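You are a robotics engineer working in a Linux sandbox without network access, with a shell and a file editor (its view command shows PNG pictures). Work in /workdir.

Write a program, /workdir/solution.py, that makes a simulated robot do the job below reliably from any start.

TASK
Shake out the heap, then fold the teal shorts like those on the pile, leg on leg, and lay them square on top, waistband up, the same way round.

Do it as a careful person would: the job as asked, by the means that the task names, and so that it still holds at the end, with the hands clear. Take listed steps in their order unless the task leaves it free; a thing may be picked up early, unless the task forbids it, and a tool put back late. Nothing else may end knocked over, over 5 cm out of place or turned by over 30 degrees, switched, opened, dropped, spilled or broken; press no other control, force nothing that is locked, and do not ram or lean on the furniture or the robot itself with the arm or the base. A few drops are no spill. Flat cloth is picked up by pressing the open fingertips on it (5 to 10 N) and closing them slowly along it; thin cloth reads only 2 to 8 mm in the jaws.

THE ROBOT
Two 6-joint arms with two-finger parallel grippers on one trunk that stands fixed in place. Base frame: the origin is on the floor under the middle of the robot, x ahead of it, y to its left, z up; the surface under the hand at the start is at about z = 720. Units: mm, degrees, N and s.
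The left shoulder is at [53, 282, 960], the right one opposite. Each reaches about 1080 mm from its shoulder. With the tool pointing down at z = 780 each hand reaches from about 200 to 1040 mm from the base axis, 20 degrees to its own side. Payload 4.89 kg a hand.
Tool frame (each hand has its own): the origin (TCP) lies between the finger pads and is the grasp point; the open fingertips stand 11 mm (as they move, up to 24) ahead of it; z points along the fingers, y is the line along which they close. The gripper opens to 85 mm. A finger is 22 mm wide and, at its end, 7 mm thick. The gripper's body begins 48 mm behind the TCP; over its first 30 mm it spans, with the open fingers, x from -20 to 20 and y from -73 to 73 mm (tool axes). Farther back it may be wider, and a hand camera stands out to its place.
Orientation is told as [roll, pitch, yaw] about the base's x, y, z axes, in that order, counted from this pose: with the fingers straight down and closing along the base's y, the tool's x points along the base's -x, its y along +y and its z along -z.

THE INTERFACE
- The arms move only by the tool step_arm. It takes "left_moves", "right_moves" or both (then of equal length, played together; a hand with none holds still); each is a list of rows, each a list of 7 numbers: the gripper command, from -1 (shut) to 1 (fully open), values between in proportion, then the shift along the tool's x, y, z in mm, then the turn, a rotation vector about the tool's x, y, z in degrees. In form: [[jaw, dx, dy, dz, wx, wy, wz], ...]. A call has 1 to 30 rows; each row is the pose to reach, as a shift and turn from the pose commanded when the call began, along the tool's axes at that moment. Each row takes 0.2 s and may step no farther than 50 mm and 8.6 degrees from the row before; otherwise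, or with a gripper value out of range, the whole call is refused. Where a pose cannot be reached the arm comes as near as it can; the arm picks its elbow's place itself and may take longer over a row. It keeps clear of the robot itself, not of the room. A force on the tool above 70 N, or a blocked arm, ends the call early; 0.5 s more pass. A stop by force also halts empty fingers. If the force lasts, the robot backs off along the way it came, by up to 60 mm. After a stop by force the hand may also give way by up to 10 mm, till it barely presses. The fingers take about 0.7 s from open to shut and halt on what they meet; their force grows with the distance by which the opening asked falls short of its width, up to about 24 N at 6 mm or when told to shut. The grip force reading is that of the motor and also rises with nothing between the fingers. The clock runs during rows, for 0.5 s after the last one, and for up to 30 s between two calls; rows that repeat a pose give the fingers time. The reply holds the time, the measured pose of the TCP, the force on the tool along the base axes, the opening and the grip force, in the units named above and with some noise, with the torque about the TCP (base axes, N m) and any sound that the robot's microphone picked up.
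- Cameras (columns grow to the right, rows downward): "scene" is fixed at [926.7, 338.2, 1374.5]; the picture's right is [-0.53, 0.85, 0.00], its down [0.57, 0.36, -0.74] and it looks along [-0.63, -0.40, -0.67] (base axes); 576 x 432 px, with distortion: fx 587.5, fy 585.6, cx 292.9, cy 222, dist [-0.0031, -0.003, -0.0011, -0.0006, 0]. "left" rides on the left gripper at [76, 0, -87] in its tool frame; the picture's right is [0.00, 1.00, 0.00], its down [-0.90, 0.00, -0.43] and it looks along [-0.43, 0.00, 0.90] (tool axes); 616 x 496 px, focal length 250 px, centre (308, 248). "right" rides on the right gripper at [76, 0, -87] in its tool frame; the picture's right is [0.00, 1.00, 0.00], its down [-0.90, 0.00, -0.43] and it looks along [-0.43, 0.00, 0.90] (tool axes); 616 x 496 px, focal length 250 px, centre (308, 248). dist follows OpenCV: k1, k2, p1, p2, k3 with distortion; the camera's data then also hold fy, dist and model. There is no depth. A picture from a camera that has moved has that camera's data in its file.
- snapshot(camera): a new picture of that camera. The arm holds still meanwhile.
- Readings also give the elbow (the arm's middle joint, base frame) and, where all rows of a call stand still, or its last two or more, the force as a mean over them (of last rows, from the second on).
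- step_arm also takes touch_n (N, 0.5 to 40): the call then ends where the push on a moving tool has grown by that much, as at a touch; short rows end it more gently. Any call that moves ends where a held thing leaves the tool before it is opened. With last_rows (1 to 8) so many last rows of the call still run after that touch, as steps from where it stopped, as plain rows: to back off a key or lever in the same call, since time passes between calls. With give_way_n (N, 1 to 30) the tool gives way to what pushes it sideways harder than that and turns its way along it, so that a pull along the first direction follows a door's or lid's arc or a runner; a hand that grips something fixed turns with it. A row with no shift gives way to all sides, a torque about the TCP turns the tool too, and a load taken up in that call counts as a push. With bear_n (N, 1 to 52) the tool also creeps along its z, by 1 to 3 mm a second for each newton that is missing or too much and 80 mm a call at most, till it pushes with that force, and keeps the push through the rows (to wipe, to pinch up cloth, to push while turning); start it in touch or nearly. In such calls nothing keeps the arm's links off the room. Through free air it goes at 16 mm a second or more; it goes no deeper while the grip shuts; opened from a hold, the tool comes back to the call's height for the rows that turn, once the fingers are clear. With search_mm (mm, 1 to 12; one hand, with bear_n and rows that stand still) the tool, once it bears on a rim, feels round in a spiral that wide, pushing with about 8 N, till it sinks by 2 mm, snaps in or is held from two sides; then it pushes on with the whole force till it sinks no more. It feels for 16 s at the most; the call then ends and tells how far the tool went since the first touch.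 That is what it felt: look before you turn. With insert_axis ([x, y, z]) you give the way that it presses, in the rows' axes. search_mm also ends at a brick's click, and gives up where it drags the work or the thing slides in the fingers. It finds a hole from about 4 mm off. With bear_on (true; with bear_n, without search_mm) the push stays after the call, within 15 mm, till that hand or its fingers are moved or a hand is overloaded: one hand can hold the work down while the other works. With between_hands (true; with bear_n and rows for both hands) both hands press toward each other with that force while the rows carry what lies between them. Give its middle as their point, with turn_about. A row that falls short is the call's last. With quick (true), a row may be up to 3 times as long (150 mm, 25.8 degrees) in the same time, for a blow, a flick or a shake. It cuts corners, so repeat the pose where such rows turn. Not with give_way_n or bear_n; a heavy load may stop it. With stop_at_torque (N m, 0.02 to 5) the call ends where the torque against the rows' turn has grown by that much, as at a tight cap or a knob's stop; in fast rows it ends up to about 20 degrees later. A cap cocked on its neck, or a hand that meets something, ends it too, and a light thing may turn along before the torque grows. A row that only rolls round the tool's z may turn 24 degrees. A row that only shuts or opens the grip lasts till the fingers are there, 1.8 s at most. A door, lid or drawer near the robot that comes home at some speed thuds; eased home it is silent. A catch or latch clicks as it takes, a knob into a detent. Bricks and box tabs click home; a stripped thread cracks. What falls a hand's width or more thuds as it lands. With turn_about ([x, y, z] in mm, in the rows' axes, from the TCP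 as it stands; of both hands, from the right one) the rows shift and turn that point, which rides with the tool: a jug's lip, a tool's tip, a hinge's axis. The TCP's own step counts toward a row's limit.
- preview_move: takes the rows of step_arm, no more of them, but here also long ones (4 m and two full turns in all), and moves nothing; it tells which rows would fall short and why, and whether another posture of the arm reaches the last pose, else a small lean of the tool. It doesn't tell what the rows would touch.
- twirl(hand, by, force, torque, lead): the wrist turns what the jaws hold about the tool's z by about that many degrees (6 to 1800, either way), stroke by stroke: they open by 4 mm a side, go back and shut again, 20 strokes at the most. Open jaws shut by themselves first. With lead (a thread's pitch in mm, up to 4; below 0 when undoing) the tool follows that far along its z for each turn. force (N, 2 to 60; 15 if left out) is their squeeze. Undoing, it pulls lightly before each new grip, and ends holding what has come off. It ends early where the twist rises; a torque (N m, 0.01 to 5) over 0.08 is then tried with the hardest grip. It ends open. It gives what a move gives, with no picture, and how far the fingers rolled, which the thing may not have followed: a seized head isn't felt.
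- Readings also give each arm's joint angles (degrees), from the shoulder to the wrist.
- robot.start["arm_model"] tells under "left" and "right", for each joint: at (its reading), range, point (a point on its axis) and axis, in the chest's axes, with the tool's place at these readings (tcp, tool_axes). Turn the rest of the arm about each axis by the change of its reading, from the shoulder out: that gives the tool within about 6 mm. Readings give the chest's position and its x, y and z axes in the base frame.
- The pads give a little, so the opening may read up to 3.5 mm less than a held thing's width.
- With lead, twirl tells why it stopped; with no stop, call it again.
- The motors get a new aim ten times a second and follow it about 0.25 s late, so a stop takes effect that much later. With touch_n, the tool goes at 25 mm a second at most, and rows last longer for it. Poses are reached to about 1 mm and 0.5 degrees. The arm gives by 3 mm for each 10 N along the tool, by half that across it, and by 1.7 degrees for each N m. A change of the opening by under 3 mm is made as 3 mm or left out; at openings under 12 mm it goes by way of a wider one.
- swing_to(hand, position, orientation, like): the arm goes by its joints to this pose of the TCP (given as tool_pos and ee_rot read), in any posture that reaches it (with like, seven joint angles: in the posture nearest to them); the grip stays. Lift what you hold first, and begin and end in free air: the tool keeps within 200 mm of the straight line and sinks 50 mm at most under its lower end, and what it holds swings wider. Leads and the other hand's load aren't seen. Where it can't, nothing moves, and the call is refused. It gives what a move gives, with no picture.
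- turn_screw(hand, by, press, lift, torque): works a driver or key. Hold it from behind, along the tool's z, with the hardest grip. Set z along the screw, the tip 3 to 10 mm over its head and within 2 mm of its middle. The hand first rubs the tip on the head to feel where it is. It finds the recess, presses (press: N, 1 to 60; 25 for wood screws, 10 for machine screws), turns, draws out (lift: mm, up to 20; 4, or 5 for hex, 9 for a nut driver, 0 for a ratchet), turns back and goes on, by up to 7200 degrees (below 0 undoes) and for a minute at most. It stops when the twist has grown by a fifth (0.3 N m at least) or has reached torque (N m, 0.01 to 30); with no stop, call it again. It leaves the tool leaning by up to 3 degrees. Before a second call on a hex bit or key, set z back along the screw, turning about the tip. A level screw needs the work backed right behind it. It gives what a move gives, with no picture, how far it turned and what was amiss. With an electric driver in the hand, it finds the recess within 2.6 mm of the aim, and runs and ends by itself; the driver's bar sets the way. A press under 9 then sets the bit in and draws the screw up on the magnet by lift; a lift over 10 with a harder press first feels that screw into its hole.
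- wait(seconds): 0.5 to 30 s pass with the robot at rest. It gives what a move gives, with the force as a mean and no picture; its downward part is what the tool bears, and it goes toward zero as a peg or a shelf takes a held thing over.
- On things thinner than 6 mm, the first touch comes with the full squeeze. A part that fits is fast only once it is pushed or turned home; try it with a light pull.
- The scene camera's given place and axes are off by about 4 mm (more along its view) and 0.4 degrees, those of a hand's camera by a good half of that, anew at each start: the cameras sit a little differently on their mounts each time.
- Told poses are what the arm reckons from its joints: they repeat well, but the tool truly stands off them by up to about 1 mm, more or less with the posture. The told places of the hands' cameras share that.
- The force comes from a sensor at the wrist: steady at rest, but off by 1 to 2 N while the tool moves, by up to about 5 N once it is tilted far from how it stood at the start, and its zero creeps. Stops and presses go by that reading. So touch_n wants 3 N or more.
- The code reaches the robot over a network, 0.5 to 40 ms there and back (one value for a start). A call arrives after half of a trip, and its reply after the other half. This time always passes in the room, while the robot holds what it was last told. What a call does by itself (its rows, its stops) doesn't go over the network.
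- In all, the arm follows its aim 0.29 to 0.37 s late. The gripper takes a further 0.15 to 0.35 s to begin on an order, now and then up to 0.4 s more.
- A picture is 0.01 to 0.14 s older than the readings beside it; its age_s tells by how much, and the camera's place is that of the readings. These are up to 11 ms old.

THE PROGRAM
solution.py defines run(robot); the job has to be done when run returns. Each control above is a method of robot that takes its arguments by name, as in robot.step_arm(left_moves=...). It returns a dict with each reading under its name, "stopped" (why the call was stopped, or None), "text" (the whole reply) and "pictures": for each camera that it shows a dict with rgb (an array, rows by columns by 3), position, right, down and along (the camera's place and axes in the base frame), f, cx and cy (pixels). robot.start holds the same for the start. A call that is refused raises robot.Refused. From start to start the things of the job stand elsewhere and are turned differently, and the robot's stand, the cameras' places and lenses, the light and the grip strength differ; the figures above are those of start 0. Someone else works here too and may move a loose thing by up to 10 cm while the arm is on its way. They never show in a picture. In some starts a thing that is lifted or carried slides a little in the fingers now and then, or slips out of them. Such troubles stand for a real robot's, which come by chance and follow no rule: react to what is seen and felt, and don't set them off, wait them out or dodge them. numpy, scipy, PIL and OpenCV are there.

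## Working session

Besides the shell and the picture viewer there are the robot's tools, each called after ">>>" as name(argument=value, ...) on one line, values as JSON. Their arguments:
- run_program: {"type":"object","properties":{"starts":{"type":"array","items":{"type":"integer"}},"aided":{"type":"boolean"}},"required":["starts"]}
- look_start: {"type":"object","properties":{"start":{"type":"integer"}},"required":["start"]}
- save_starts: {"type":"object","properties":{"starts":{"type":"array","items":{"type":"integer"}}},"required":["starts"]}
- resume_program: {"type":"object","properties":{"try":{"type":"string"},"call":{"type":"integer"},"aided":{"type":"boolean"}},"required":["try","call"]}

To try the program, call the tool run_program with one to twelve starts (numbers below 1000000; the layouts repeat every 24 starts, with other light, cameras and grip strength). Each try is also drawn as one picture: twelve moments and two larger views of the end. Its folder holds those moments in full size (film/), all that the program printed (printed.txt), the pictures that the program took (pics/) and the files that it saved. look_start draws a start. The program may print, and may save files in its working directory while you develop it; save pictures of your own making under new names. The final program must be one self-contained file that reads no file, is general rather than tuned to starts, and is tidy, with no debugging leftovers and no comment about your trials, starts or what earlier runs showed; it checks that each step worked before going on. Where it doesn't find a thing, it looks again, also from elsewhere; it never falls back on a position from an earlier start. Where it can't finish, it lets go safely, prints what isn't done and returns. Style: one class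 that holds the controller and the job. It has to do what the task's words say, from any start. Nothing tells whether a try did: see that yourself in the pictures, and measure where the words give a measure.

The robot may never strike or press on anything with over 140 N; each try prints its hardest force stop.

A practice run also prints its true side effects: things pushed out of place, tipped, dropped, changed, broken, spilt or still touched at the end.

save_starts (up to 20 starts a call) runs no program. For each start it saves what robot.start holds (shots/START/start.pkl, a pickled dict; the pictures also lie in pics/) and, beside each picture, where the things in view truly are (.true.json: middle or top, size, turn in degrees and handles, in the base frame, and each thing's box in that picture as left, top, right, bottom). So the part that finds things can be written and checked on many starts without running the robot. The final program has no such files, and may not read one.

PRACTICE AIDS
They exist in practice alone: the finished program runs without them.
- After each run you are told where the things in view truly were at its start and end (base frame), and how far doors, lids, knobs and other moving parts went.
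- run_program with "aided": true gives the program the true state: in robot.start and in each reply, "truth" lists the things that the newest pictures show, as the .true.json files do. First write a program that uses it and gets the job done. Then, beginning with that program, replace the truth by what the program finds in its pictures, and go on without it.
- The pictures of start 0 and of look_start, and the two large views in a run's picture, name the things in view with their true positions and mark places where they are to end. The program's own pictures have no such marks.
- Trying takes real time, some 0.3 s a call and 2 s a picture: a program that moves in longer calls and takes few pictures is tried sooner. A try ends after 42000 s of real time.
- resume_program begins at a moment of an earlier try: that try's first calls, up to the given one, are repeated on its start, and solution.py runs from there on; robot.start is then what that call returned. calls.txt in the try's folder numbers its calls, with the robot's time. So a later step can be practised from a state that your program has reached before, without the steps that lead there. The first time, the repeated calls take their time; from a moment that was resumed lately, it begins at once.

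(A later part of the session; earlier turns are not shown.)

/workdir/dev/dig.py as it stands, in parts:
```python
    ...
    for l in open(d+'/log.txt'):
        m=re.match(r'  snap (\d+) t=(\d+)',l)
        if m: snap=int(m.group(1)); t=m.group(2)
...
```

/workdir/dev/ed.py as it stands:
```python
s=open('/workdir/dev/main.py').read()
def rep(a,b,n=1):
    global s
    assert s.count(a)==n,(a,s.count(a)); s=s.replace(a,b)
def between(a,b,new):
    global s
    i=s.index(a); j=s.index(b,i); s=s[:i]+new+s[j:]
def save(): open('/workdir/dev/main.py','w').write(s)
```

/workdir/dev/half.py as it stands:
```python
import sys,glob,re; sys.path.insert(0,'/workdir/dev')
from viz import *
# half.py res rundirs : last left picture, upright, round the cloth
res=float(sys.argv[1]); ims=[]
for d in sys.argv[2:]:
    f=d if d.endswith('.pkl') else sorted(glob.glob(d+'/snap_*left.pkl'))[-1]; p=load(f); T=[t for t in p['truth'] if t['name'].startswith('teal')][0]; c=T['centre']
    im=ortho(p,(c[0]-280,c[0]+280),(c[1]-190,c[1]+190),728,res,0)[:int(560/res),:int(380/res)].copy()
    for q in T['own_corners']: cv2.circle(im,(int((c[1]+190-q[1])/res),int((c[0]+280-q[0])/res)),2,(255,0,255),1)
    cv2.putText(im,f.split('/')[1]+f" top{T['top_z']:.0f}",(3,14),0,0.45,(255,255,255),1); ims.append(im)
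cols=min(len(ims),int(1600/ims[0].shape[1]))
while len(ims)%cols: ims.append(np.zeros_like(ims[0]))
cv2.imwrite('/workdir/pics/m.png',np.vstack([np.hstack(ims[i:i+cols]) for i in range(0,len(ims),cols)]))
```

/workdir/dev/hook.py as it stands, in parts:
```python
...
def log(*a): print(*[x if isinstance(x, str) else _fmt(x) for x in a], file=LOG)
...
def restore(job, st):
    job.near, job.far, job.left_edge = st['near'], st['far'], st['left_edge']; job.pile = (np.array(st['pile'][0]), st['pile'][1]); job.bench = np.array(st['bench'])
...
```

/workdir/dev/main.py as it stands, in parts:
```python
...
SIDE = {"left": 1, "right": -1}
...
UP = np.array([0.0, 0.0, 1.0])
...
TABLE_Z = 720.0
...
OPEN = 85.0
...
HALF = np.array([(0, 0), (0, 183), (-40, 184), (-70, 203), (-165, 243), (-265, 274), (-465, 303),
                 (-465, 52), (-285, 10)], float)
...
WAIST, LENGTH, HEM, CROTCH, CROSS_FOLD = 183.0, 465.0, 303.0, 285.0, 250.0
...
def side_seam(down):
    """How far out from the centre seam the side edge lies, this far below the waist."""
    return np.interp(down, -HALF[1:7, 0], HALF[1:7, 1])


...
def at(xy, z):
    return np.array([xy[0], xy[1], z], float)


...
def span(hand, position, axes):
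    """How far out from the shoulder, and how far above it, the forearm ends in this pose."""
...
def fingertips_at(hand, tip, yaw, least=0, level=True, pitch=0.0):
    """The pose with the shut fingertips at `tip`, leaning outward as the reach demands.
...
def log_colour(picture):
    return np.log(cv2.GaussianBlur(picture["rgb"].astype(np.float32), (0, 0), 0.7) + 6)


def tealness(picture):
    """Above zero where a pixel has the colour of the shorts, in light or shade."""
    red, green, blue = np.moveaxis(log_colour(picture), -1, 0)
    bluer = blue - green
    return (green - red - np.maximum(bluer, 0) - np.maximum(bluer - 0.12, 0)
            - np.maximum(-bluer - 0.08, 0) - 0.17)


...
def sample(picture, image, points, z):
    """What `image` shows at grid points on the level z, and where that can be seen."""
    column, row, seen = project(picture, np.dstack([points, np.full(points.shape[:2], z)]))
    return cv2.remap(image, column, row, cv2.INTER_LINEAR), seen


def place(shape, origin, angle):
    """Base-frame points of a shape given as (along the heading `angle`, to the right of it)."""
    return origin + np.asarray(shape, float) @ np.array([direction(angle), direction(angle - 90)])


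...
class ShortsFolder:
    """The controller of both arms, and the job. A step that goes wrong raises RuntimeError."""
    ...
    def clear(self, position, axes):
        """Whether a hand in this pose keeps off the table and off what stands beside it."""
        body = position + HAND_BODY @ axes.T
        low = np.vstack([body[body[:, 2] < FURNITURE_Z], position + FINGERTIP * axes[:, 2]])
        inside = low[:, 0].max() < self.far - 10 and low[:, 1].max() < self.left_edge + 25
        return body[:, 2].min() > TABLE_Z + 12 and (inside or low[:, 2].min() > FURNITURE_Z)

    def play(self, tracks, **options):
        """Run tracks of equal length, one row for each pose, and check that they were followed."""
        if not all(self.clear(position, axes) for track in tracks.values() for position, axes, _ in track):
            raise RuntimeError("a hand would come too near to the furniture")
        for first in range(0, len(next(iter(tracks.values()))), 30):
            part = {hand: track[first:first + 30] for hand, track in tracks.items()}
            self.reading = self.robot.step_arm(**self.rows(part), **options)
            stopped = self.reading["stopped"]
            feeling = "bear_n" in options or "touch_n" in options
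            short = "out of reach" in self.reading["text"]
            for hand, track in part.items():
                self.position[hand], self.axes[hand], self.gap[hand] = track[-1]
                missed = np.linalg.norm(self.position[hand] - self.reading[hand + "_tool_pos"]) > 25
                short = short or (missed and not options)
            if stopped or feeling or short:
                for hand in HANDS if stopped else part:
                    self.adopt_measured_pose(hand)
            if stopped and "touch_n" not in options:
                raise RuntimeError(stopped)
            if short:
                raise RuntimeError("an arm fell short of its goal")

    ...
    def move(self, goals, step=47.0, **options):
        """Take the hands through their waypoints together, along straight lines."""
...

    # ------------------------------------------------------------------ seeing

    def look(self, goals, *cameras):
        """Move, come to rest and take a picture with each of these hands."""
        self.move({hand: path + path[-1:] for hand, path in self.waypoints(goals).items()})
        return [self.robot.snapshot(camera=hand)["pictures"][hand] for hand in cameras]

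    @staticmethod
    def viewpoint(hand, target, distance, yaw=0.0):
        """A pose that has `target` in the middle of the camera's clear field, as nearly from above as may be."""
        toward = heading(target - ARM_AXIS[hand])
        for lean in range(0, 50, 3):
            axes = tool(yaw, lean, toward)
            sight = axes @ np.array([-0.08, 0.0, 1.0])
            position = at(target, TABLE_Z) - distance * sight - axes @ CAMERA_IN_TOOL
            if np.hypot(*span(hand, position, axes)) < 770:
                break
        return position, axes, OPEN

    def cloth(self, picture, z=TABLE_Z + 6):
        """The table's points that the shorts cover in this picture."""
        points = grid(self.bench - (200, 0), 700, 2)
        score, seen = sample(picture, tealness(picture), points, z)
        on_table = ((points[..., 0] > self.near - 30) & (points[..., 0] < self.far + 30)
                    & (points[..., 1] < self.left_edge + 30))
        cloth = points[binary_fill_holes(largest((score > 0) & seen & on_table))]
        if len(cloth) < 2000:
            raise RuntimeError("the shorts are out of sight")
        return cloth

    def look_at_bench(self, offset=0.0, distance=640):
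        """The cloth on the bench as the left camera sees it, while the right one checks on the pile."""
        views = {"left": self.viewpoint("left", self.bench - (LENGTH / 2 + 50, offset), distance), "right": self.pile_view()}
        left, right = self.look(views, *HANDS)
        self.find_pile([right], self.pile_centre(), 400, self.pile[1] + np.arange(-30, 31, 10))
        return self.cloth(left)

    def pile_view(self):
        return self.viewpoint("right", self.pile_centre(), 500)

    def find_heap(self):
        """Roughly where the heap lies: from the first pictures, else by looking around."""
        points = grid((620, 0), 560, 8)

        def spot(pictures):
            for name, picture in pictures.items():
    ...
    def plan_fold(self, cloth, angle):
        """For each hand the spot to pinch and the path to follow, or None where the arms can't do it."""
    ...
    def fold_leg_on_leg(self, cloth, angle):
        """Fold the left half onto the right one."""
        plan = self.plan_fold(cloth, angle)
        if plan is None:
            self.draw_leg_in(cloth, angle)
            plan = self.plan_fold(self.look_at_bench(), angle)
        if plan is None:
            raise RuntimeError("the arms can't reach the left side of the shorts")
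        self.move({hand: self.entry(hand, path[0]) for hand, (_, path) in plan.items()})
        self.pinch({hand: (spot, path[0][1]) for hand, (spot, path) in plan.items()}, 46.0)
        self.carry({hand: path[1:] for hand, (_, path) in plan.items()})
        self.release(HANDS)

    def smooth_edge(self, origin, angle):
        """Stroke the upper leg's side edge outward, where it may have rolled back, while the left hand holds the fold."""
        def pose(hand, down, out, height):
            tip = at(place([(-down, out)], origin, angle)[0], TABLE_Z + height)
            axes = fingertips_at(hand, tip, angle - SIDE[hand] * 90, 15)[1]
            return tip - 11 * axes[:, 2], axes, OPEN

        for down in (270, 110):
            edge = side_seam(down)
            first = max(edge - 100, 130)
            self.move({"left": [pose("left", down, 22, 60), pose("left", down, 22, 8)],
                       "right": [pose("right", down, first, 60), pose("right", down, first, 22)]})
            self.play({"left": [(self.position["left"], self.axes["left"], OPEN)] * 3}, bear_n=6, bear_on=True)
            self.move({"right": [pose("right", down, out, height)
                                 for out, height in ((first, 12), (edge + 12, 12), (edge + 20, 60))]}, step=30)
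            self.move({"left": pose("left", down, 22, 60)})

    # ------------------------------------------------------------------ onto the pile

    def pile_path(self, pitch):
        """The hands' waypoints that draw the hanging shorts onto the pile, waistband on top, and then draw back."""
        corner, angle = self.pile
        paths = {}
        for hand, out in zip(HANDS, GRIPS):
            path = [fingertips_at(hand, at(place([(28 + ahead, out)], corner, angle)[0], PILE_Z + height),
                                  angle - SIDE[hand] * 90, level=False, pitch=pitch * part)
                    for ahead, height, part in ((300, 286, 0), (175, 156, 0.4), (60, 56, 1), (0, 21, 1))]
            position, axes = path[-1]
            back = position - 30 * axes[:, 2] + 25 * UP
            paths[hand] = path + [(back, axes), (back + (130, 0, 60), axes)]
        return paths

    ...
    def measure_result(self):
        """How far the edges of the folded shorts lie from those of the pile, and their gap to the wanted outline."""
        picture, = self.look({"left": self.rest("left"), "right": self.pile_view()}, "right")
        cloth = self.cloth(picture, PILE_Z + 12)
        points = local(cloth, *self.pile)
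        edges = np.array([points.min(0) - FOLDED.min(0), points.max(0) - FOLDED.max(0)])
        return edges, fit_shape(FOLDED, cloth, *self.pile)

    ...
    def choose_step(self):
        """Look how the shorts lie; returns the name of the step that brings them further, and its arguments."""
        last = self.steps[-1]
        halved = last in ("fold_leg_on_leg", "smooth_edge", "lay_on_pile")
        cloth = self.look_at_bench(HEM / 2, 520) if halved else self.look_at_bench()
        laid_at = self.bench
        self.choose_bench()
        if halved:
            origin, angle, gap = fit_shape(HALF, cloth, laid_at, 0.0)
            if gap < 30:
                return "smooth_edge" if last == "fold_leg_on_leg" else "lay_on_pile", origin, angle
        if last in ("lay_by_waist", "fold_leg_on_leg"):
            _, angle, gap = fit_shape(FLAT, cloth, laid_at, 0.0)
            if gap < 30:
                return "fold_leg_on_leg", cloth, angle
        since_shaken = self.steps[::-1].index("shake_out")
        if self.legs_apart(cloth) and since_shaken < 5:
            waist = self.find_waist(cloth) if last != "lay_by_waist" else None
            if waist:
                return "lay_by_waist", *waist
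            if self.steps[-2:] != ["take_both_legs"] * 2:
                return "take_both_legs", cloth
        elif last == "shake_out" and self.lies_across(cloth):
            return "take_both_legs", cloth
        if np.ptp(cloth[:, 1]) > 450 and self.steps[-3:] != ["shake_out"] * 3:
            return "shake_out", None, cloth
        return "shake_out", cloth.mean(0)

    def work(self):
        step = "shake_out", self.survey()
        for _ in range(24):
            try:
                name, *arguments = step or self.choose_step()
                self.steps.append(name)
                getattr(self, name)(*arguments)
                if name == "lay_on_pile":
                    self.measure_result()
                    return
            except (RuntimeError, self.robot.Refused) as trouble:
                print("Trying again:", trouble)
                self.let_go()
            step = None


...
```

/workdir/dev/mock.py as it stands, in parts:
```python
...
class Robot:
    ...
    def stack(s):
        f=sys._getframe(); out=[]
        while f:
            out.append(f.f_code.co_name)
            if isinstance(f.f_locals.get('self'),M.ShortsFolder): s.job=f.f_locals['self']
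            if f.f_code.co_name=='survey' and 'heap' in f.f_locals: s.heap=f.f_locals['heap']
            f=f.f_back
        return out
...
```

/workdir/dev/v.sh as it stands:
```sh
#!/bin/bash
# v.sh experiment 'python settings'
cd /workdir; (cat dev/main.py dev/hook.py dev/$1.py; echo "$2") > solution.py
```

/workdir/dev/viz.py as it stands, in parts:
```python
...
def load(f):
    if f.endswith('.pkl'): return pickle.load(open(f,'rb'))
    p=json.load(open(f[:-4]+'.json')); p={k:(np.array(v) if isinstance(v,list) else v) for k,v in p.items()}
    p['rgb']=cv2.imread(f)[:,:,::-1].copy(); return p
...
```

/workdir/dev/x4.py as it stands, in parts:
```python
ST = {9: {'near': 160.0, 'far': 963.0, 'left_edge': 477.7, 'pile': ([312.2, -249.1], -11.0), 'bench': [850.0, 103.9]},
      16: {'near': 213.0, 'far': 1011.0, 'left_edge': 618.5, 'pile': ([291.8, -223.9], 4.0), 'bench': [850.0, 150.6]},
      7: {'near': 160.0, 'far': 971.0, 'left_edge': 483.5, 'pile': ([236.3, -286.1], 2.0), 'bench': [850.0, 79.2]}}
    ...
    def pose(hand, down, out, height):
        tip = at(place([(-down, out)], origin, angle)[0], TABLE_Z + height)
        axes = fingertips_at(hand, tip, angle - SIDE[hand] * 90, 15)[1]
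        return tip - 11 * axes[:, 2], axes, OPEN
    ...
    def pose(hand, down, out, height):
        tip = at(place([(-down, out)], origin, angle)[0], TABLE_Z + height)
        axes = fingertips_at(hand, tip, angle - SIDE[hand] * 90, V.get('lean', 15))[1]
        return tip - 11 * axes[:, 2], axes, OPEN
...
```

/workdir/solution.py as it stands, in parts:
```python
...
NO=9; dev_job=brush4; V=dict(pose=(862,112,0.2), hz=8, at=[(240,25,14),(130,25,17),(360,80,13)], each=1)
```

View /workdir/pics/m.png

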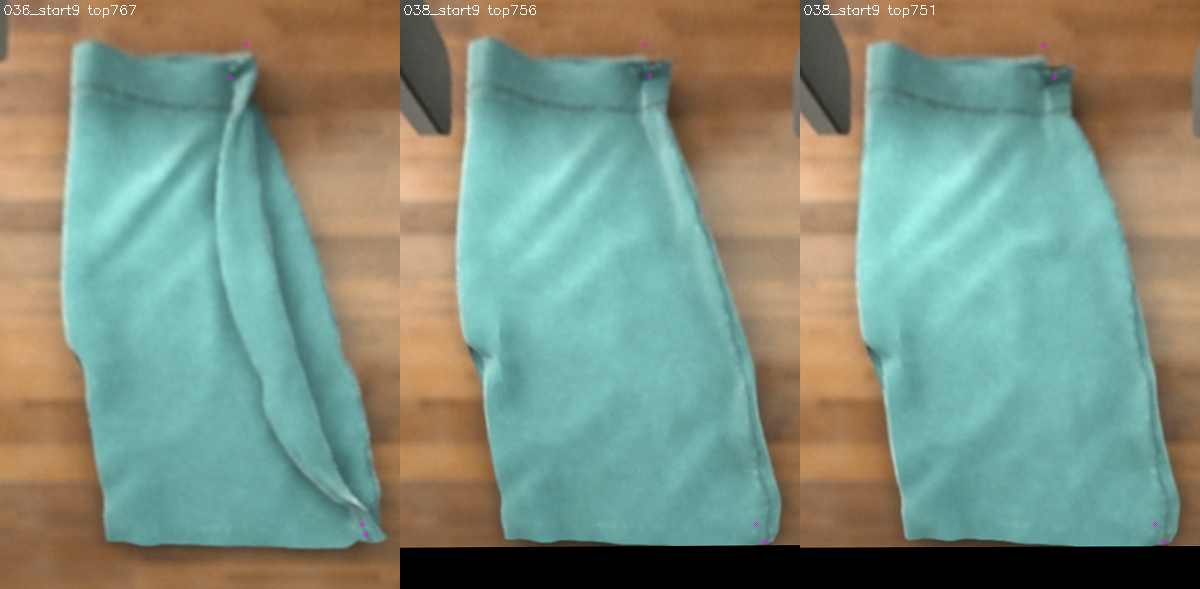

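```bash
cd /workdir; cat > /tmp/e.py <<'E'
exec(open('/workdir/dev/ed.py').read())
between('''        for down in (270, 110):''','''    # ------------------------------------------------------------------ onto the pile''','''        for down, height in ((240, 15.5), (125, 17)):
            edge = side_seam(down)
            first = max(edge - 95, 133)
            self.move({"left": [pose("left", down, 25, level) for level in (60, 25, 9)],
                       "right": [pose("right", down, first, level) for level in (60, 30, height + 3)]})
            self.move({"right": [pose("right", down, out, height) for out in (first + 15, edge + 8)]}, touch_n=8)
            for hand in ("right", "left"):
                self.move({hand: (self.position[hand] + 55 * UP,)})

''')
rep('''            if stopped and "touch_n" not in options:
                raise RuntimeError(stopped)
''','''            if stopped and "left the tool" in stopped and all(self.gap.values()):
                return self.move({hand: track[-1] for hand, track in tracks.items()}, **options)
            if stopped and "touch_n" not in options:
                raise RuntimeError(stopped)
''')
save()
E
python3 /tmp/e.py
cat >> dev/x4.py <<'E'
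def tail_job(job):
    restore(job, ST[NO]); job.steps = ['shake_out', 'lay_by_waist']
    for _ in range(3):
        name, *a = job.choose_step(); job.steps.append(name); getattr(job, name)(*a)
        if name == 'lay_on_pile': break
    job.measure_result()
E
dev/v.sh x4 "NO=16; dev_job=tail_job"; cat dev/fin.py dev/mock.py
```

```text
import sys,glob,re; sys.path.insert(0,'/workdir/dev')
from viz import *
import main as M
# fin.py cols res rundirs : last result picture in the pile's frame, with the pile's outline
cols=int(sys.argv[1]); res=float(sys.argv[2]); ims=[]
for d in sys.argv[3:]:
    fs=sorted(glob.glob(d+'/snap_*measure_result*.pkl'))
    if not fs: continue
    f=fs[-1]; p=load(f); L=open(d+'/log.txt').read()
    m=re.findall(r'PILE \(\[(-?\d+), (-?\d+)\], (-?[\d.]+)\)',L); T=[t for t in p.get('truth') or [] if 'grey' in t['name']]
    if m: o=np.array(m[-1][:2],float); a=float(m[-1][2])
    else:
        o,a=eval(re.findall(r"'pile': (\(.*?\)), 'bench'",L)[0]); o=np.array(o)
    us=np.arange(330,-50,-res); vs=np.arange(-45,345,res); Q=M.place(np.stack(np.meshgrid(us,vs,indexing='ij'),-1),o,a)
    uv=proj(p,np.dstack([Q,np.full(Q.shape[:2],760)])).astype(np.float32); im=cv2.remap(p['rgb'],uv[...,0],uv[...,1],cv2.INTER_CUBIC)[:,:,::-1].copy()
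    cv2.polylines(im,[np.round(np.c_[(M.FOLDED[:,1]+45)/res,(330-M.FOLDED[:,0])/res]).astype(np.int32)],True,(0,0,255),1)
    cv2.putText(im,d.split('/')[-1],(3,14),0,0.5,(255,255,255),1); ims.append(im)
while len(ims)%cols: ims.append(np.zeros_like(ims[0]))
cv2.imwrite('/workdir/pics/m.png',np.vstack([np.hstack(ims[i:i+cols]) for i in range(0,len(ims),cols)]))
"""dry run of solution.py: kinematics and crude pictures only"""
import sys,re,pickle,os,numpy as np,cv2
from scipy.spatial.transform import Rotation as Rot
os.makedirs('/tmp/mock',exist_ok=True); os.chdir('/tmp/mock'); sys.path.insert(0,'/workdir'); sys.dont_write_bytecode=True
import solution as M
PILES=eval(re.search(r'PILES = (.*)',open('/workdir/dev/base.py').read()).group(1)); PILES[19]=[335,-306,-83]
TAB={0:(170,680),1:(364,582),2:(216,580),4:(116,535),5:(112,535),6:(268,585),7:(168,472),8:(116,530),9:(168,485),11:(168,513),12:(210,250),18:(300,930)}
rng=np.random.default_rng(0); TEX=cv2.GaussianBlur(rng.normal(0,1,(900,900)).astype(np.float32),(0,0),2.5)*0.9
class Refused(Exception): pass
class Robot:
    Refused=Refused
    def __init__(s,no):
        s.start=pickle.load(open(f'/workdir/shots/{no}/start.pkl','rb')); s.t=0; s.job=None
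        px,py,yaw=PILES[no]; s.near,s.left=TAB.get(no,(px-230,py+940)); s.pile=(np.array([px,py])-M.place([(134,152)],0,yaw+90)[0],yaw+90)
        s.p={h:np.array(s.start[h+'_tool_pos'],float) for h in M.HANDS}; s.R={h:Rot.from_euler('xyz',s.start[h+'_ee_rot'],degrees=True).as_matrix()@M.tool(0) for h in M.HANDS}; s.j={h:1 for h in M.HANDS}
        s.state='heap'; s.heap=None; s.warn=[]; s.calls=0
    def stack(s):
        f=sys._getframe(); out=[]
        while f:
            out.append(f.f_code.co_name)
            if isinstance(f.f_locals.get('self'),M.ShortsFolder): s.job=f.f_locals['self']
            if f.f_code.co_name=='survey' and 'heap' in f.f_locals: s.heap=f.f_locals['heap']
            f=f.f_back
        return out
    def poses(s,h,rows): return [(s.p[h]+s.R[h]@r[1:4],s.R[h]@Rot.from_rotvec(r[4:],degrees=True).as_matrix(),r[0]) for r in rows]
    def bad(s,h,p,R):
        o,u=M.span(h,p,R[:,:]); return np.hypot(o,u)>812 or (o<148 and u<250)
    def preview_move(s,**k):
        return {'text':'would fall short' if any(s.bad(h,p,R) for h in M.HANDS if h+'_moves' in k for p,R,_ in s.poses(h,k[h+'_moves'])) else 'ok'}
    def step_arm(s,**k):
        st=s.stack(); n={len(k[h+'_moves']) for h in M.HANDS if h+'_moves' in k}; assert len(n)==1 and max(n)<=30; s.t+=0.2*max(n)+0.5; q=3 if k.get('quick') else 1; s.calls+=1
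        where=[x for x in st[1:] if x not in ('play','move','look','step_arm','g','<genexpr>','<listcomp>')][:2]
        for h in M.HANDS:
            for p,R,j in s.poses(h,k.get(h+'_moves',[])):
                assert -1<=j<=1 and np.linalg.norm(p-s.p[h])<=50*q and np.degrees(Rot.from_matrix(s.R[h].T@R).magnitude())<=8.6*q,(h,p,s.p[h])
                s.p[h],s.R[h],s.j[h]=p,R,j
                w=None
                if s.bad(h,p,R): w='reach'
                if (p+R@[76,0,-87])[2]<760 or (p+24*R[:,2])[2]<715: w='low'
                if w and not any(x[:3]==(w,h,where) for x in s.warn): s.warn.append((w,h,where,p.round().tolist(),np.round(M.span(h,p,R)).tolist()))
        for name,state in (('lay_by_ends','hem'),('lay_by_waist','flat'),('waist_variant','flat'),('fold_leg_on_leg','half'),('lay_on_pile','done'),('draw_leg_in','in')):
            if name in st and 'release' in st: s.state=state
        if 'shake_and_trail' in st and 'shake' in st: s.L=360 if s.state!='trail' else 590; s.state='trail'
        r={'t':s.t,'stopped':None,'text':''}
        for h in M.HANDS:
            r[h+'_tool_pos']=s.p[h].tolist(); r[h+'_ee_rot']=Rot.from_matrix(s.R[h]@M.tool(0)).as_euler('xyz',degrees=True).tolist(); r[h+'_width']=max((s.j[h]+1)*42.5,2.5+(5 if 'lay_on_pile' in st else 0)); r[h+'_ft_force']=[0,0,0]
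        return r
    def snapshot(s,camera):
        st=s.stack(); R=s.R[camera]; p=dict(position=s.p[camera]+R@[76,0,-87],right=R@[0,1,0],down=R@[-.902,0,-.431],along=R@[-.431,0,.902],f=250.,cx=308.,cy=248.,rgb=np.zeros((496,616,3)))
        v,u=np.indices((496,616)); d=p['along']+((u-308)/250)[...,None]*p['right']+((v-248)/250)[...,None]*p['down']
        hit=lambda z:(p['position']+d*((z-p['position'][2])/np.minimum(d[...,2],-1e-3))[...,None])[...,:2]
        X=hit(720); on=(X[...,0]>s.near)&(X[...,0]<s.near+800)&(X[...,1]<s.left)&(X[...,1]>s.left-1200); X=np.where(on[...,None],X,hit(0))
        t=cv2.remap(TEX,(X[...,0]/4%899).astype(np.float32),(X[...,1]/4%899).astype(np.float32),1); im=np.clip((1+t)[...,None]*np.array([180,130,85.])*np.where(on,1,.8)[...,None],0,255).astype(np.uint8)
        def poly(Q,z,c):
            a,b,_=M.project(p,np.c_[Q,np.full(len(Q),z)]); cv2.fillPoly(im,[np.round(np.c_[a,b]*8).astype(np.int32)],c,shift=3)
        if np.all((np.c_[M.place(M.FOLDED,*s.pile),np.full(9,751)]-p['position'])@p['along']>20): poly(M.place(M.FOLDED,*s.pile),751,(190,190,195))
        T=(90,150,150); b=s.job.bench
        if s.state=='heap': poly(s.heap+np.array([M.direction(a)*115 for a in range(0,360,20)]),760,T)
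        if s.state=='flat': poly(M.place(M.FLAT,b,0),726,T)
        if s.state=='in': poly(M.place(M.FLAT+np.c_[0*M.FLAT[:,0],np.where(M.FLAT[:,1]<-50,-M.FLAT[:,0]/465*np.clip(np.linalg.norm(b+(-465,303)-(60,-420))-990,60,190),0)],b,0),726,T)
        if s.state=='hem': poly(M.place(np.array([(0,183),(-50,186),(-420,300),(-290,0),(-420,-300),(-50,-186),(0,-183)]),b-(60,0),0),726,T)
        if s.state=='half' and not (s.j['left']<0 and s.j['right']<0): poly(M.place(M.HALF,b,0),730,T)
        if s.state=='done' and s.j['left']>-1: poly(M.place(M.FOLDED,*s.pile),770,T)
        if s.state=='trail':
            h=M.OTHER[camera]; poly(s.p[h][:2]+np.array([(0,0),(120,s.L-110),(10,s.L),(-120,s.L-110)])*[1,-M.SIDE[h]],730,T)
        p['rgb']=im; return {'pictures':{camera:p}}
for no in map(int,sys.argv[1:]) if sys.argv[1:] else range(24):
    r=Robot(no); M.run(r); print(no,r.state,int(r.t),r.calls,r.job.bench.round(),*r.warn)
```

>>> resume_program(try="022_start16", call=61, aided=true)

```text
start 16: the program ran to its end; ended at 229 s after 40 calls; force stops 0; side effects: none; picture: runs/039_start16/film.png
truly, at the start (base frame, mm): teal shorts middle [685.0, 86.0, 752.0], its own corners (two of the hem, then the upper outer ends) [[681.0, 136.0, 721.0], [577.0, 94.0, 721.0], [595.0, -20.0, 725.0], [733.0, -1.0, 723.0]], the middle of its top edge [617.0, 39.0, 721.0], 19% lying open; folded grey shorts middle [439.0, -367.0, 744.0], turned -85.0 degrees; folded blue shorts middle [429.0, -369.0, 728.0], turned -86.0 degrees
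truly, at the end (base frame, mm): teal shorts middle [418.0, -347.0, 763.0], its own corners (two of the hem, then the upper outer ends) [[488.0, -486.0, 753.0], [532.0, -467.0, 766.0], [568.0, -362.0, 760.0], [552.0, -398.0, 769.0]], the middle of its top edge [543.0, -223.0, 775.0], 31% lying open; folded grey shorts middle [439.0, -367.0, 744.0], turned -85.0 degrees; folded blue shorts middle [429.0, -369.0, 728.0], turned -86.0 degrees
```

```bash
cd /workdir; d=$(ls -d runs/* | tail -1); cut -c1-220 $d/log.txt | head -40; python3 dev/half.py 0.95 $d/snap_0[135]*left.pkl; cp pics/m.png pics/a.png; python3 dev/fin.py 1 0.8 $d; python3 -c "
import cv2,numpy as np
a=cv2.imread('pics/a.png');b=cv2.imread('pics/m.png');b=cv2.resize(b,(int(b.shape[1]*a.shape[0]/b.shape[0]),a.shape[0]));cv2.imwrite('pics/m.png',np.hstack([a,b]))"
```

```text
  snap 1 t=151.8 truth [[407, 444, 728], [386, -118, 733], [851, -30, 731], [856, 337, 735]] 0.92 752.0
  snap 2 t=151.8 truth [[407, 444, 728], [386, -118, 733], [851, -30, 731], [856, 337, 735]] 0.92 752.0
  fit FLAT ([853, 153], -1.84, 25)
  preview plan_fold right hand would fall short: row 2 (row 2: the arm would meet the other arm; short by 199.0 mm and 0.0 degrees; another posture of the arm reaches the last pose)
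  preview plan_fold right hand would fall short: row 2 (row 2: the arm would meet the other arm; short by 199.0 mm and 0.0 degrees; another posture of the arm reaches the last pose)
  preview plan_fold right hand would fall short: row 2 (row 2: the arm would meet the other arm; short by 199.0 mm and 0.0 degrees; another posture of the arm reaches the last pose)
151.8-151.8 plan_fold (<(55038, 2)>, -1.84) -> {left:([836, 328], 24, -2), right:([417, 438], 15, 28)}
  bear l [831, 325, 748] F[1, -2, 9] w3.9 r [413, 437, 747] F[2, -2, 9] w4.4
151.8-175.2 fold_leg_on_leg (<(55038, 2)>, -1.84) -> None
  snap 3 t=177.6 truth [[399, -114, 746], [392, -119, 733], [856, -9, 725], [849, -27, 737]] 0.49 753.0
  snap 4 t=177.6 truth [[399, -114, 746], [392, -119, 733], [856, -9, 725], [849, -27, 737]] 0.49 753.0
  fit HALF ([854, 152], -1.65, 13)
177.6-196.8 smooth_edge ([854, 152], -1.65) -> None
  snap 5 t=200.0 truth [[403, -119, 745], [394, -120, 733], [854, -10, 728], [836, -46, 737]] 0.5 754.0
  snap 6 t=200.0 truth [[403, -119, 745], [394, -120, 733], [854, -10, 728], [836, -46, 737]] 0.5 754.0
  fit HALF ([854, 146], -1.27, 21)
  bear l [605, 126, 750] F[-2, -2, 9] w8.1 r [600, -93, 747] F[1, 0, 8] w8.1
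  snap 7 t=216.3 truth [[614, -475, 865], [644, -452, 829], [641, -353, 796], [665, -386, 822]] 0.09 1064.0
  snap 8 t=216.3 truth [[614, -475, 865], [644, -452, 829], [641, -353, 796], [665, -386, 822]] 0.09 1064.0
200.0-223.8 lay_on_pile ([854, 146], -1.27) -> None
  snap 9 t=229.3 truth [[488, -486, 753], [532, -467, 766], [568, -362, 760], [552, -398, 769]] 0.31 792.0
  fit FOLDED ([278, -235], 6.72, 31)
223.8-229.3 measure_result () -> ([[-10, -7], [-5, 5]], ([278, -235], 6.72, 31)) PILE ([289, -228], 5.00)
```

View /workdir/pics/m.png

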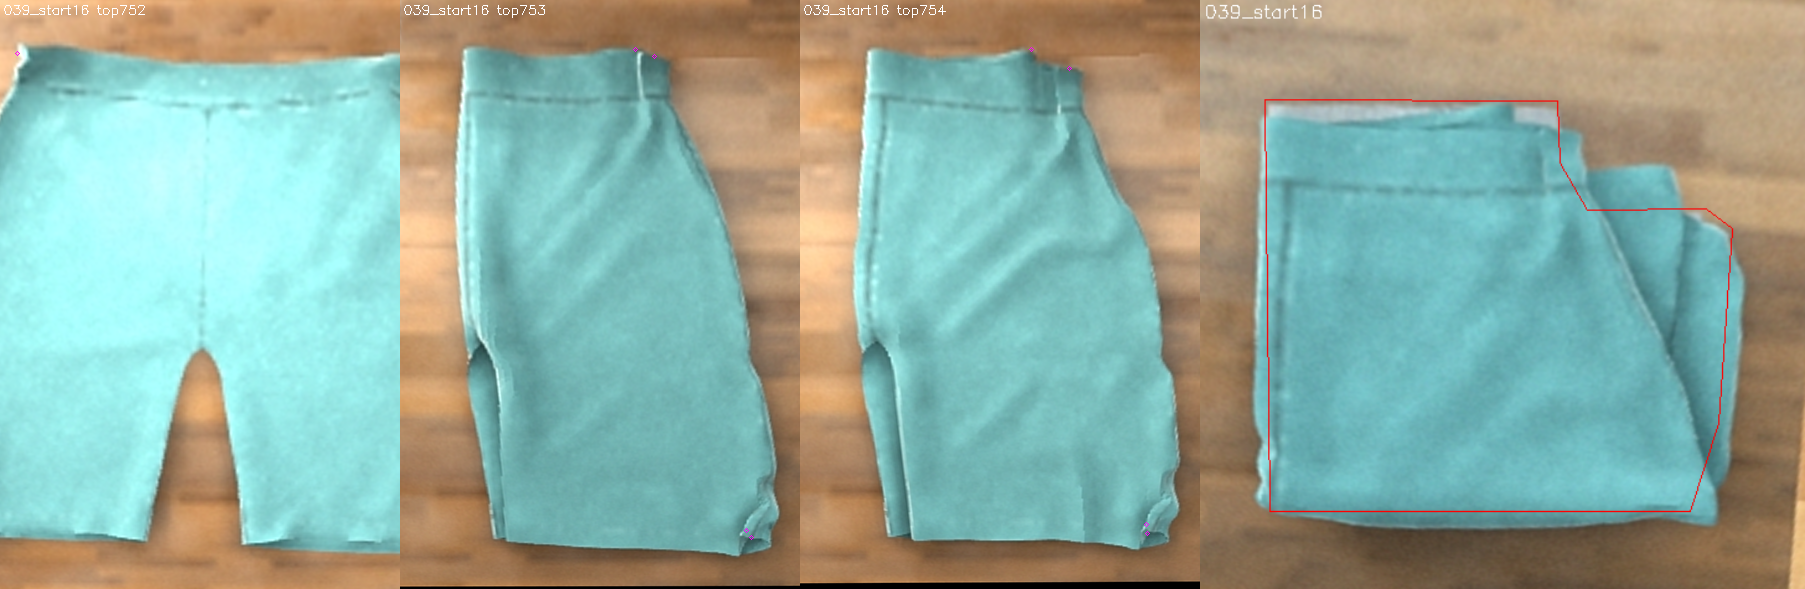

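```bash
cd /workdir; cat > dev/lap.py <<'E'
import sys,glob,re; sys.path.insert(0,'/workdir/dev')
from viz import *
import main as M
items=[]
for L in sorted(glob.glob('runs/0[2-9]*/log.txt')):
    d=L[:-8]; n=None
    for line in open(L):
        m=re.match(r'  snap (\d+)',line)
        if m: n=int(m[1])
        m=re.match(r'  fit HALF \(\[(-?\d+), (-?\d+)\], (-?[\d.]+), ([\d.]+)',line)
        if m and float(m[4])<45 and n:
            f=glob.glob(f'{d}/snap_{n-1:02d}_*left.pkl')
            if f: items.append((f[0],np.array([float(m[1]),float(m[2])]),float(m[3]),float(m[4])))
ims=[]
for f,o,a,gap in items:
    p=load(f); downs=np.arange(20,460,2.); ins=np.arange(130,-21,-2.)
    Q=M.place(np.stack([np.repeat(-downs[:,None],len(ins),1),M.side_seam(downs)[:,None]-ins],-1),o,a)
    sh,_=M.sample(p,M.log_colour(p)[...,1],Q,730); rgb,_=M.sample(p,p['rgb'],Q,730); teal,_=M.sample(p,M.tealness(p),Q,730)
    g=cv2.GaussianBlur(sh,(0,0),sigmaX=0.8,sigmaY=4)
    dark=cv2.morphologyEx(g,cv2.MORPH_BLACKHAT,np.ones((1,9),np.uint8)); light=cv2.morphologyEx(g,cv2.MORPH_TOPHAT,np.ones((1,9),np.uint8))
    inner=cv2.erode((teal>0).astype(np.uint8),np.ones((1,21),np.uint8))>0
    s=(np.maximum(dark,light)*inner).max(1)
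    sc=[np.median(s[abs(downs-k)<45]) for k in (130,240,350)]
    im=np.vstack([np.zeros((40,len(ins),3),np.uint8),rgb[:,:,::-1]]); im=cv2.resize(im,None,fx=1.5,fy=1.2)
    cv2.putText(im,f.split('/')[1].replace('start','')+':'+f.split('_')[2],(1,12),0,0.4,(255,255,255),1); cv2.putText(im,' '.join('%d'%(100*x) for x in sc)+' g%d'%gap,(1,32),0,0.42,(0,255,255),1); ims.append(im)
cols=14
while len(ims)%cols: ims.append(np.zeros_like(ims[0]))
cv2.imwrite('/workdir/pics/m.png',np.vstack([np.hstack(ims[i:i+cols]) for i in range(0,len(ims),cols)])); print(len(items))
E
python3 dev/lap.py
```

```text
23
```

View /workdir/pics/m.png

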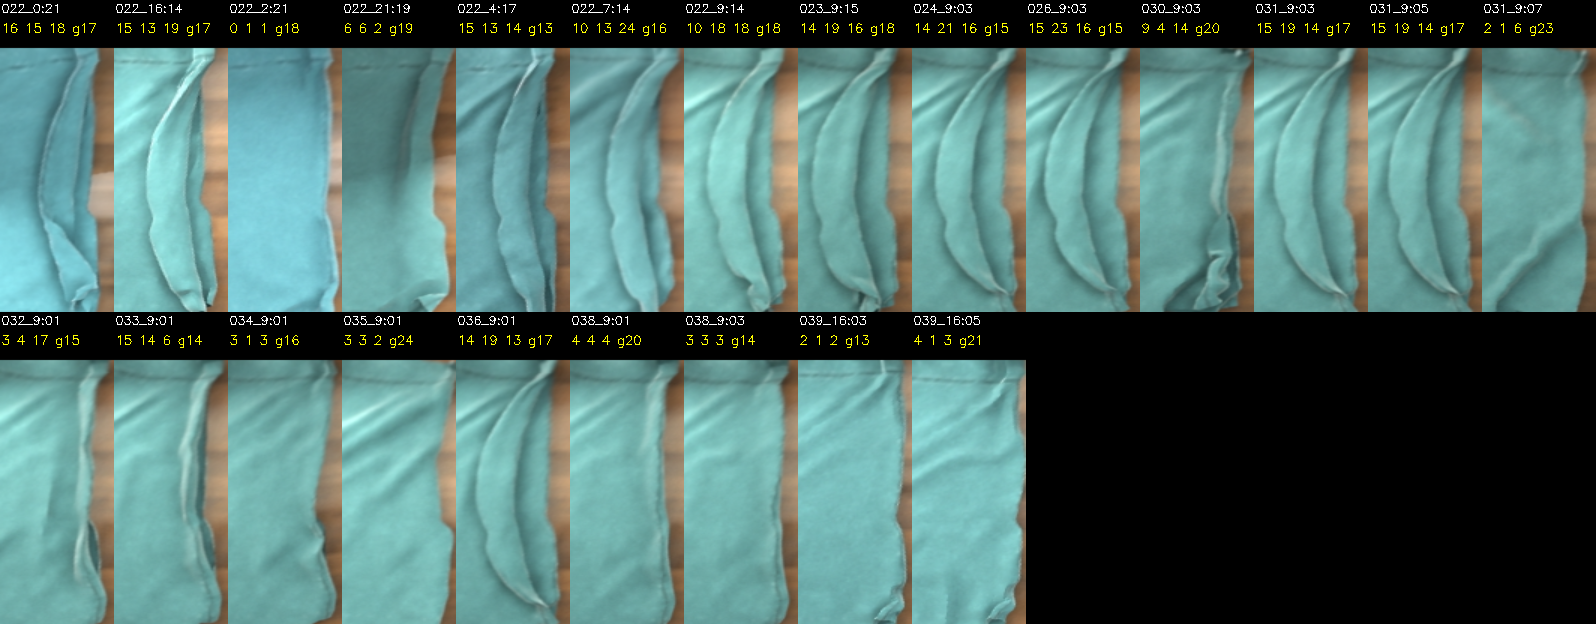

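```bash
cd /workdir; cat > /tmp/e.py <<'E'
exec(open('/workdir/dev/ed.py').read())
rep('''        """The cloth on the bench as the left camera sees it, while the right one checks on the pile."""''','''        """The left camera's picture of the bench, while the right one checks on the pile."""''')
rep('''        return self.cloth(left)
''','''        return left
''')
rep("plan = self.plan_fold(self.look_at_bench(), angle)","plan = self.plan_fold(self.cloth(self.look_at_bench()), angle)")
between('''    def smooth_edge(self, origin, angle):''','''    # ------------------------------------------------------------------ onto the pile''','''    @staticmethod
    def turned_edge(picture, origin, angle):
        """How far below the waist the upper leg's side edge lies turned back, by the ridge it makes; else None."""
        downs, insets = np.meshgrid(np.arange(20, LENGTH, 2), np.arange(-20, 131, 2), indexing="ij")
        strip = place(np.dstack([-downs, side_seam(downs) - insets]), origin, angle)
        shade, teal = (sample(picture, image, strip, TABLE_Z + 10)[0]
                       for image in (log_colour(picture)[..., 1], tealness(picture)))
        shade = cv2.GaussianBlur(shade, (0, 0), sigmaX=0.8, sigmaY=4)
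        ridge = np.maximum(*(cv2.morphologyEx(shade, kind, np.ones((1, 9), np.uint8))
                             for kind in (cv2.MORPH_BLACKHAT, cv2.MORPH_TOPHAT)))
        ridge *= cv2.erode((teal > 0).astype(np.uint8), np.ones((1, 21), np.uint8))
        for down in (240, 135, 345):
            if np.median(ridge[abs(downs[:, 0] - down) < 45].max(1)) > 0.08:
                return down

    def smooth_edge(self, origin, angle, down):
        """Stroke the upper leg's side edge outward while the left hand steadies the centre fold."""
        def pose(hand, out, height):
            tip = at(place([(-down, out)], origin, angle)[0], TABLE_Z + height)
            axes = fingertips_at(hand, tip, angle - SIDE[hand] * 90, 15)[1]
            return tip - 11 * axes[:, 2], axes, OPEN

        steady, edge = 25 if down < CROTCH else 70, side_seam(down)
        first, height = max(edge - 95, steady + 108), 15 if down > 200 else 17
        self.move({"left": [pose("left", steady, level) for level in (90, 25, 8)],
                   "right": [pose("right", first, level) for level in (90, 30, height + 3)]})
        self.move({"right": [pose("right", out, height) for out in (first + 15, edge + 8)]}, touch_n=8)
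        for hand in ("right", "left"):
            self.move({hand: (self.position[hand] + 55 * UP,)})

''')
rep('''        cloth = self.look_at_bench(HEM / 2, 520) if halved else self.look_at_bench()
        laid_at = self.bench
''','''        picture = self.look_at_bench(HEM / 2, 520) if halved else self.look_at_bench()
        cloth, laid_at = self.cloth(picture), self.bench
''')
rep('''                return "smooth_edge" if last == "fold_leg_on_leg" else "lay_on_pile", origin, angle
''','''                down = self.turned_edge(picture, origin, angle) if self.steps[-4:] != ["smooth_edge"] * 4 else None
                return ("smooth_edge", origin, angle, down) if down else ("lay_on_pile", origin, angle)
''')
save()
E
python3 /tmp/e.py; cp dev/main.py solution.py
python3 - <<'E'
s=open('/workdir/dev/mock.py').read()
s=s.replace("if name in st and 'release' in st: s.state=state","if name in st and ('release' in st or name=='lay_on_pile' and 'set_gap' in st): s.state=state")
open('/workdir/dev/mock.py','w').write(s)
E
nproc; time (for k in "0 1 2 3 4 5" "6 7 8 9 10 11" "12 13 14 15 16 17" "18 19 20 21 22 23"; do python3 dev/mock.py $k > "/tmp/mock_${k%% *}.txt" 2>&1 & done; wait); cat /tmp/mock_{0,6,12,18}.txt | cut -c1-250 | uniq -c; grep -n "PILES" dev/base.py | cut -c1-900
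```

```text
2
      1 0 done 139 62 [850. 273.]
     21 Trying again: the arms can't reach the place
      1 1 half 632 276 [876. 110.]
      1 2 done 131 55 [850. 145.]
      1 3 done 140 62 [850. 319.]
      1 4 done 131 55 [830.  78.]
      1 5 done 130 55 [826. 110.]
      1 6 done 130 55 [850. 173.]
      1 7 done 130 55 [850.  79.]
      1 8 done 130 55 [830. 102.]
      1 9 done 130 55 [850. 106.]
      1 10 done 141 62 [850. 262.]
      1 11 done 129 55 [850. 150.]
      1 12 done 132 55 [ 850. -114.]
      1 13 done 130 55 [850.  60.]
      1 14 done 130 55 [850. 197.]
      1 15 done 130 55 [850. 114.]
      1 16 done 131 55 [850. 151.]
      1 17 done 131 55 [850. 138.]
      1 18 done 141 61 [792. 424.]
      1 19 done 130 55 [818. 202.]
      1 20 done 130 55 [822. 203.]
      1 21 done 130 55 [850. 229.]
     21 Trying again: the arms can't reach the place
      1 22 half 621 276 [944. 143.]
      1 23 done 130 55 [850. 200.]
129:PILES = {0: [417.0, -249.0, -74.0], 1: [599.0, -413.0, -98.0], 2: [473.0, -381.0, -81.0], 3: [409.0, -184.0, -85.0], 4: [309.0, -432.0, -89.0], 5: [339.0, -402.0, -93.0], 6: [501.0, -356.0, -79.0], 7: [373.0, -434.0, -88.0], 8: [366.0, -404.0, -91.0], 9: [417.0, -421.0, -101.0], 10: [366.0, -259.0, -76.0], 11: [393.0, -359.0, -90.0], 12: [463.0, -694.0, -75.0], 13: [468.0, -489.0, -100.0], 14: [447.0, -318.0, -86.0], 15: [447.0, -411.0, -99.0], 16: [439.0, -367.0, -85.0], 17: [484.0, -373.0, -89.0], 18: [554.0, -70.0, -92.0], 20: [338.0, -301.0, -96.0], 21: [470.0, -293.0, -75.0], 22: [660.0, -373.0, -87.0], 23: [366.0, -304.0, -93.0], 19: [300, -270, -85]}
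real	0m34.696s
user	1m0.361s
sys	0m4.600s
```

```bash
cd /workdir; cat > /tmp/t.py <<'E'
import sys; sys.path.insert(0,'/workdir/dev'); sys.dont_write_bytecode=True
import main as M, numpy as np
for px,py,yaw,far in ((599,-413,-98,1160),(660,-373,-87,1220),(463,-694,-75,1000)):
    j=M.ShortsFolder.__new__(M.ShortsFolder); j.far=far; j.left_edge=580; j.pile=(np.array([px,py])-M.place([(134,152)],0,yaw+90)[0],yaw+90)
    print(j.pile)
    for h,path in j.pile_path(0).items():
        for p,a in path: print(h,p.round(),round(np.degrees(np.arccos(-a[2,2]))),round(np.hypot(*M.span(h,p,a))),j.clear(p,a))
E
python3 /tmp/t.py
```

```text
(array([ 487.45839013, -243.83005802]), -8)
left [ 795. -301. 1052.] 51 786 True
left [ 680. -291.  930.] 18 782 True
left [ 571. -281.  831.] 0 766 True
left [ 512. -272.  796.] 0 720 True
left [ 512. -272.  851.] 0 728 True
left [ 642. -272.  911.] 0 818 True
right [ 778. -532. 1061.] 0 704 True
right [ 654. -515.  931.] 0 531 True
right [ 541. -499.  831.] 0 385 True
right [ 481. -490.  796.] 0 315 True
right [ 481. -490.  851.] 0 333 True
right [ 611. -490.  911.] 0 480 True
(array([ 518.22857699, -228.22132885]), 3)
left [ 834. -225. 1054.] 45 779 True
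left [ 718. -238.  930.] 15 782 True/tmp/t.py:7: RuntimeWarning: invalid value encountered in arccos
  for p,a in path: print(h,p.round(),round(np.degrees(np.arccos(-a[2,2]))),round(np.hypot(*M.span(h,p,a))),j.clear(p,a))
Traceback (most recent call last):
  File "/tmp/t.py", line 7, in <module>
    for p,a in path: print(h,p.round(),round(np.degrees(np.arccos(-a[2,2]))),round(np.hypot(*M.span(h,p,a))),j.clear(p,a))
                                       ~~~~~^^^^^^^^^^^^^^^^^^^^^^^^^^^^^^^^
ValueError: cannot convert float NaN to integer
```

```bash
cd /workdir; cat > /tmp/e.py <<'E'
exec(open('/workdir/dev/ed.py').read())
rep("(back + (130, 0, 60), axes)]","(back + (min(5 * pitch, 130), 0, 60), axes)]")
rep("for _ in range(24):","for _ in range(30):")
save()
E
python3 /tmp/e.py; cp dev/main.py solution.py; python3 dev/mock.py 1 22 4 12 | uniq -c; sed -i 's/^CAP = .*/CAP = 420/; s/'"'"'held'"'"'}/'"'"'held'"'"'}/' dev/hook.py; cat dev/main.py dev/hook.py > solution.py
```

```text
      1 1 done 131 55 [876. 110.]
      1 22 done 130 55 [944. 143.]
      1 4 done 131 55 [830.  78.]
      1 12 done 131 55 [ 850. -114.]
```

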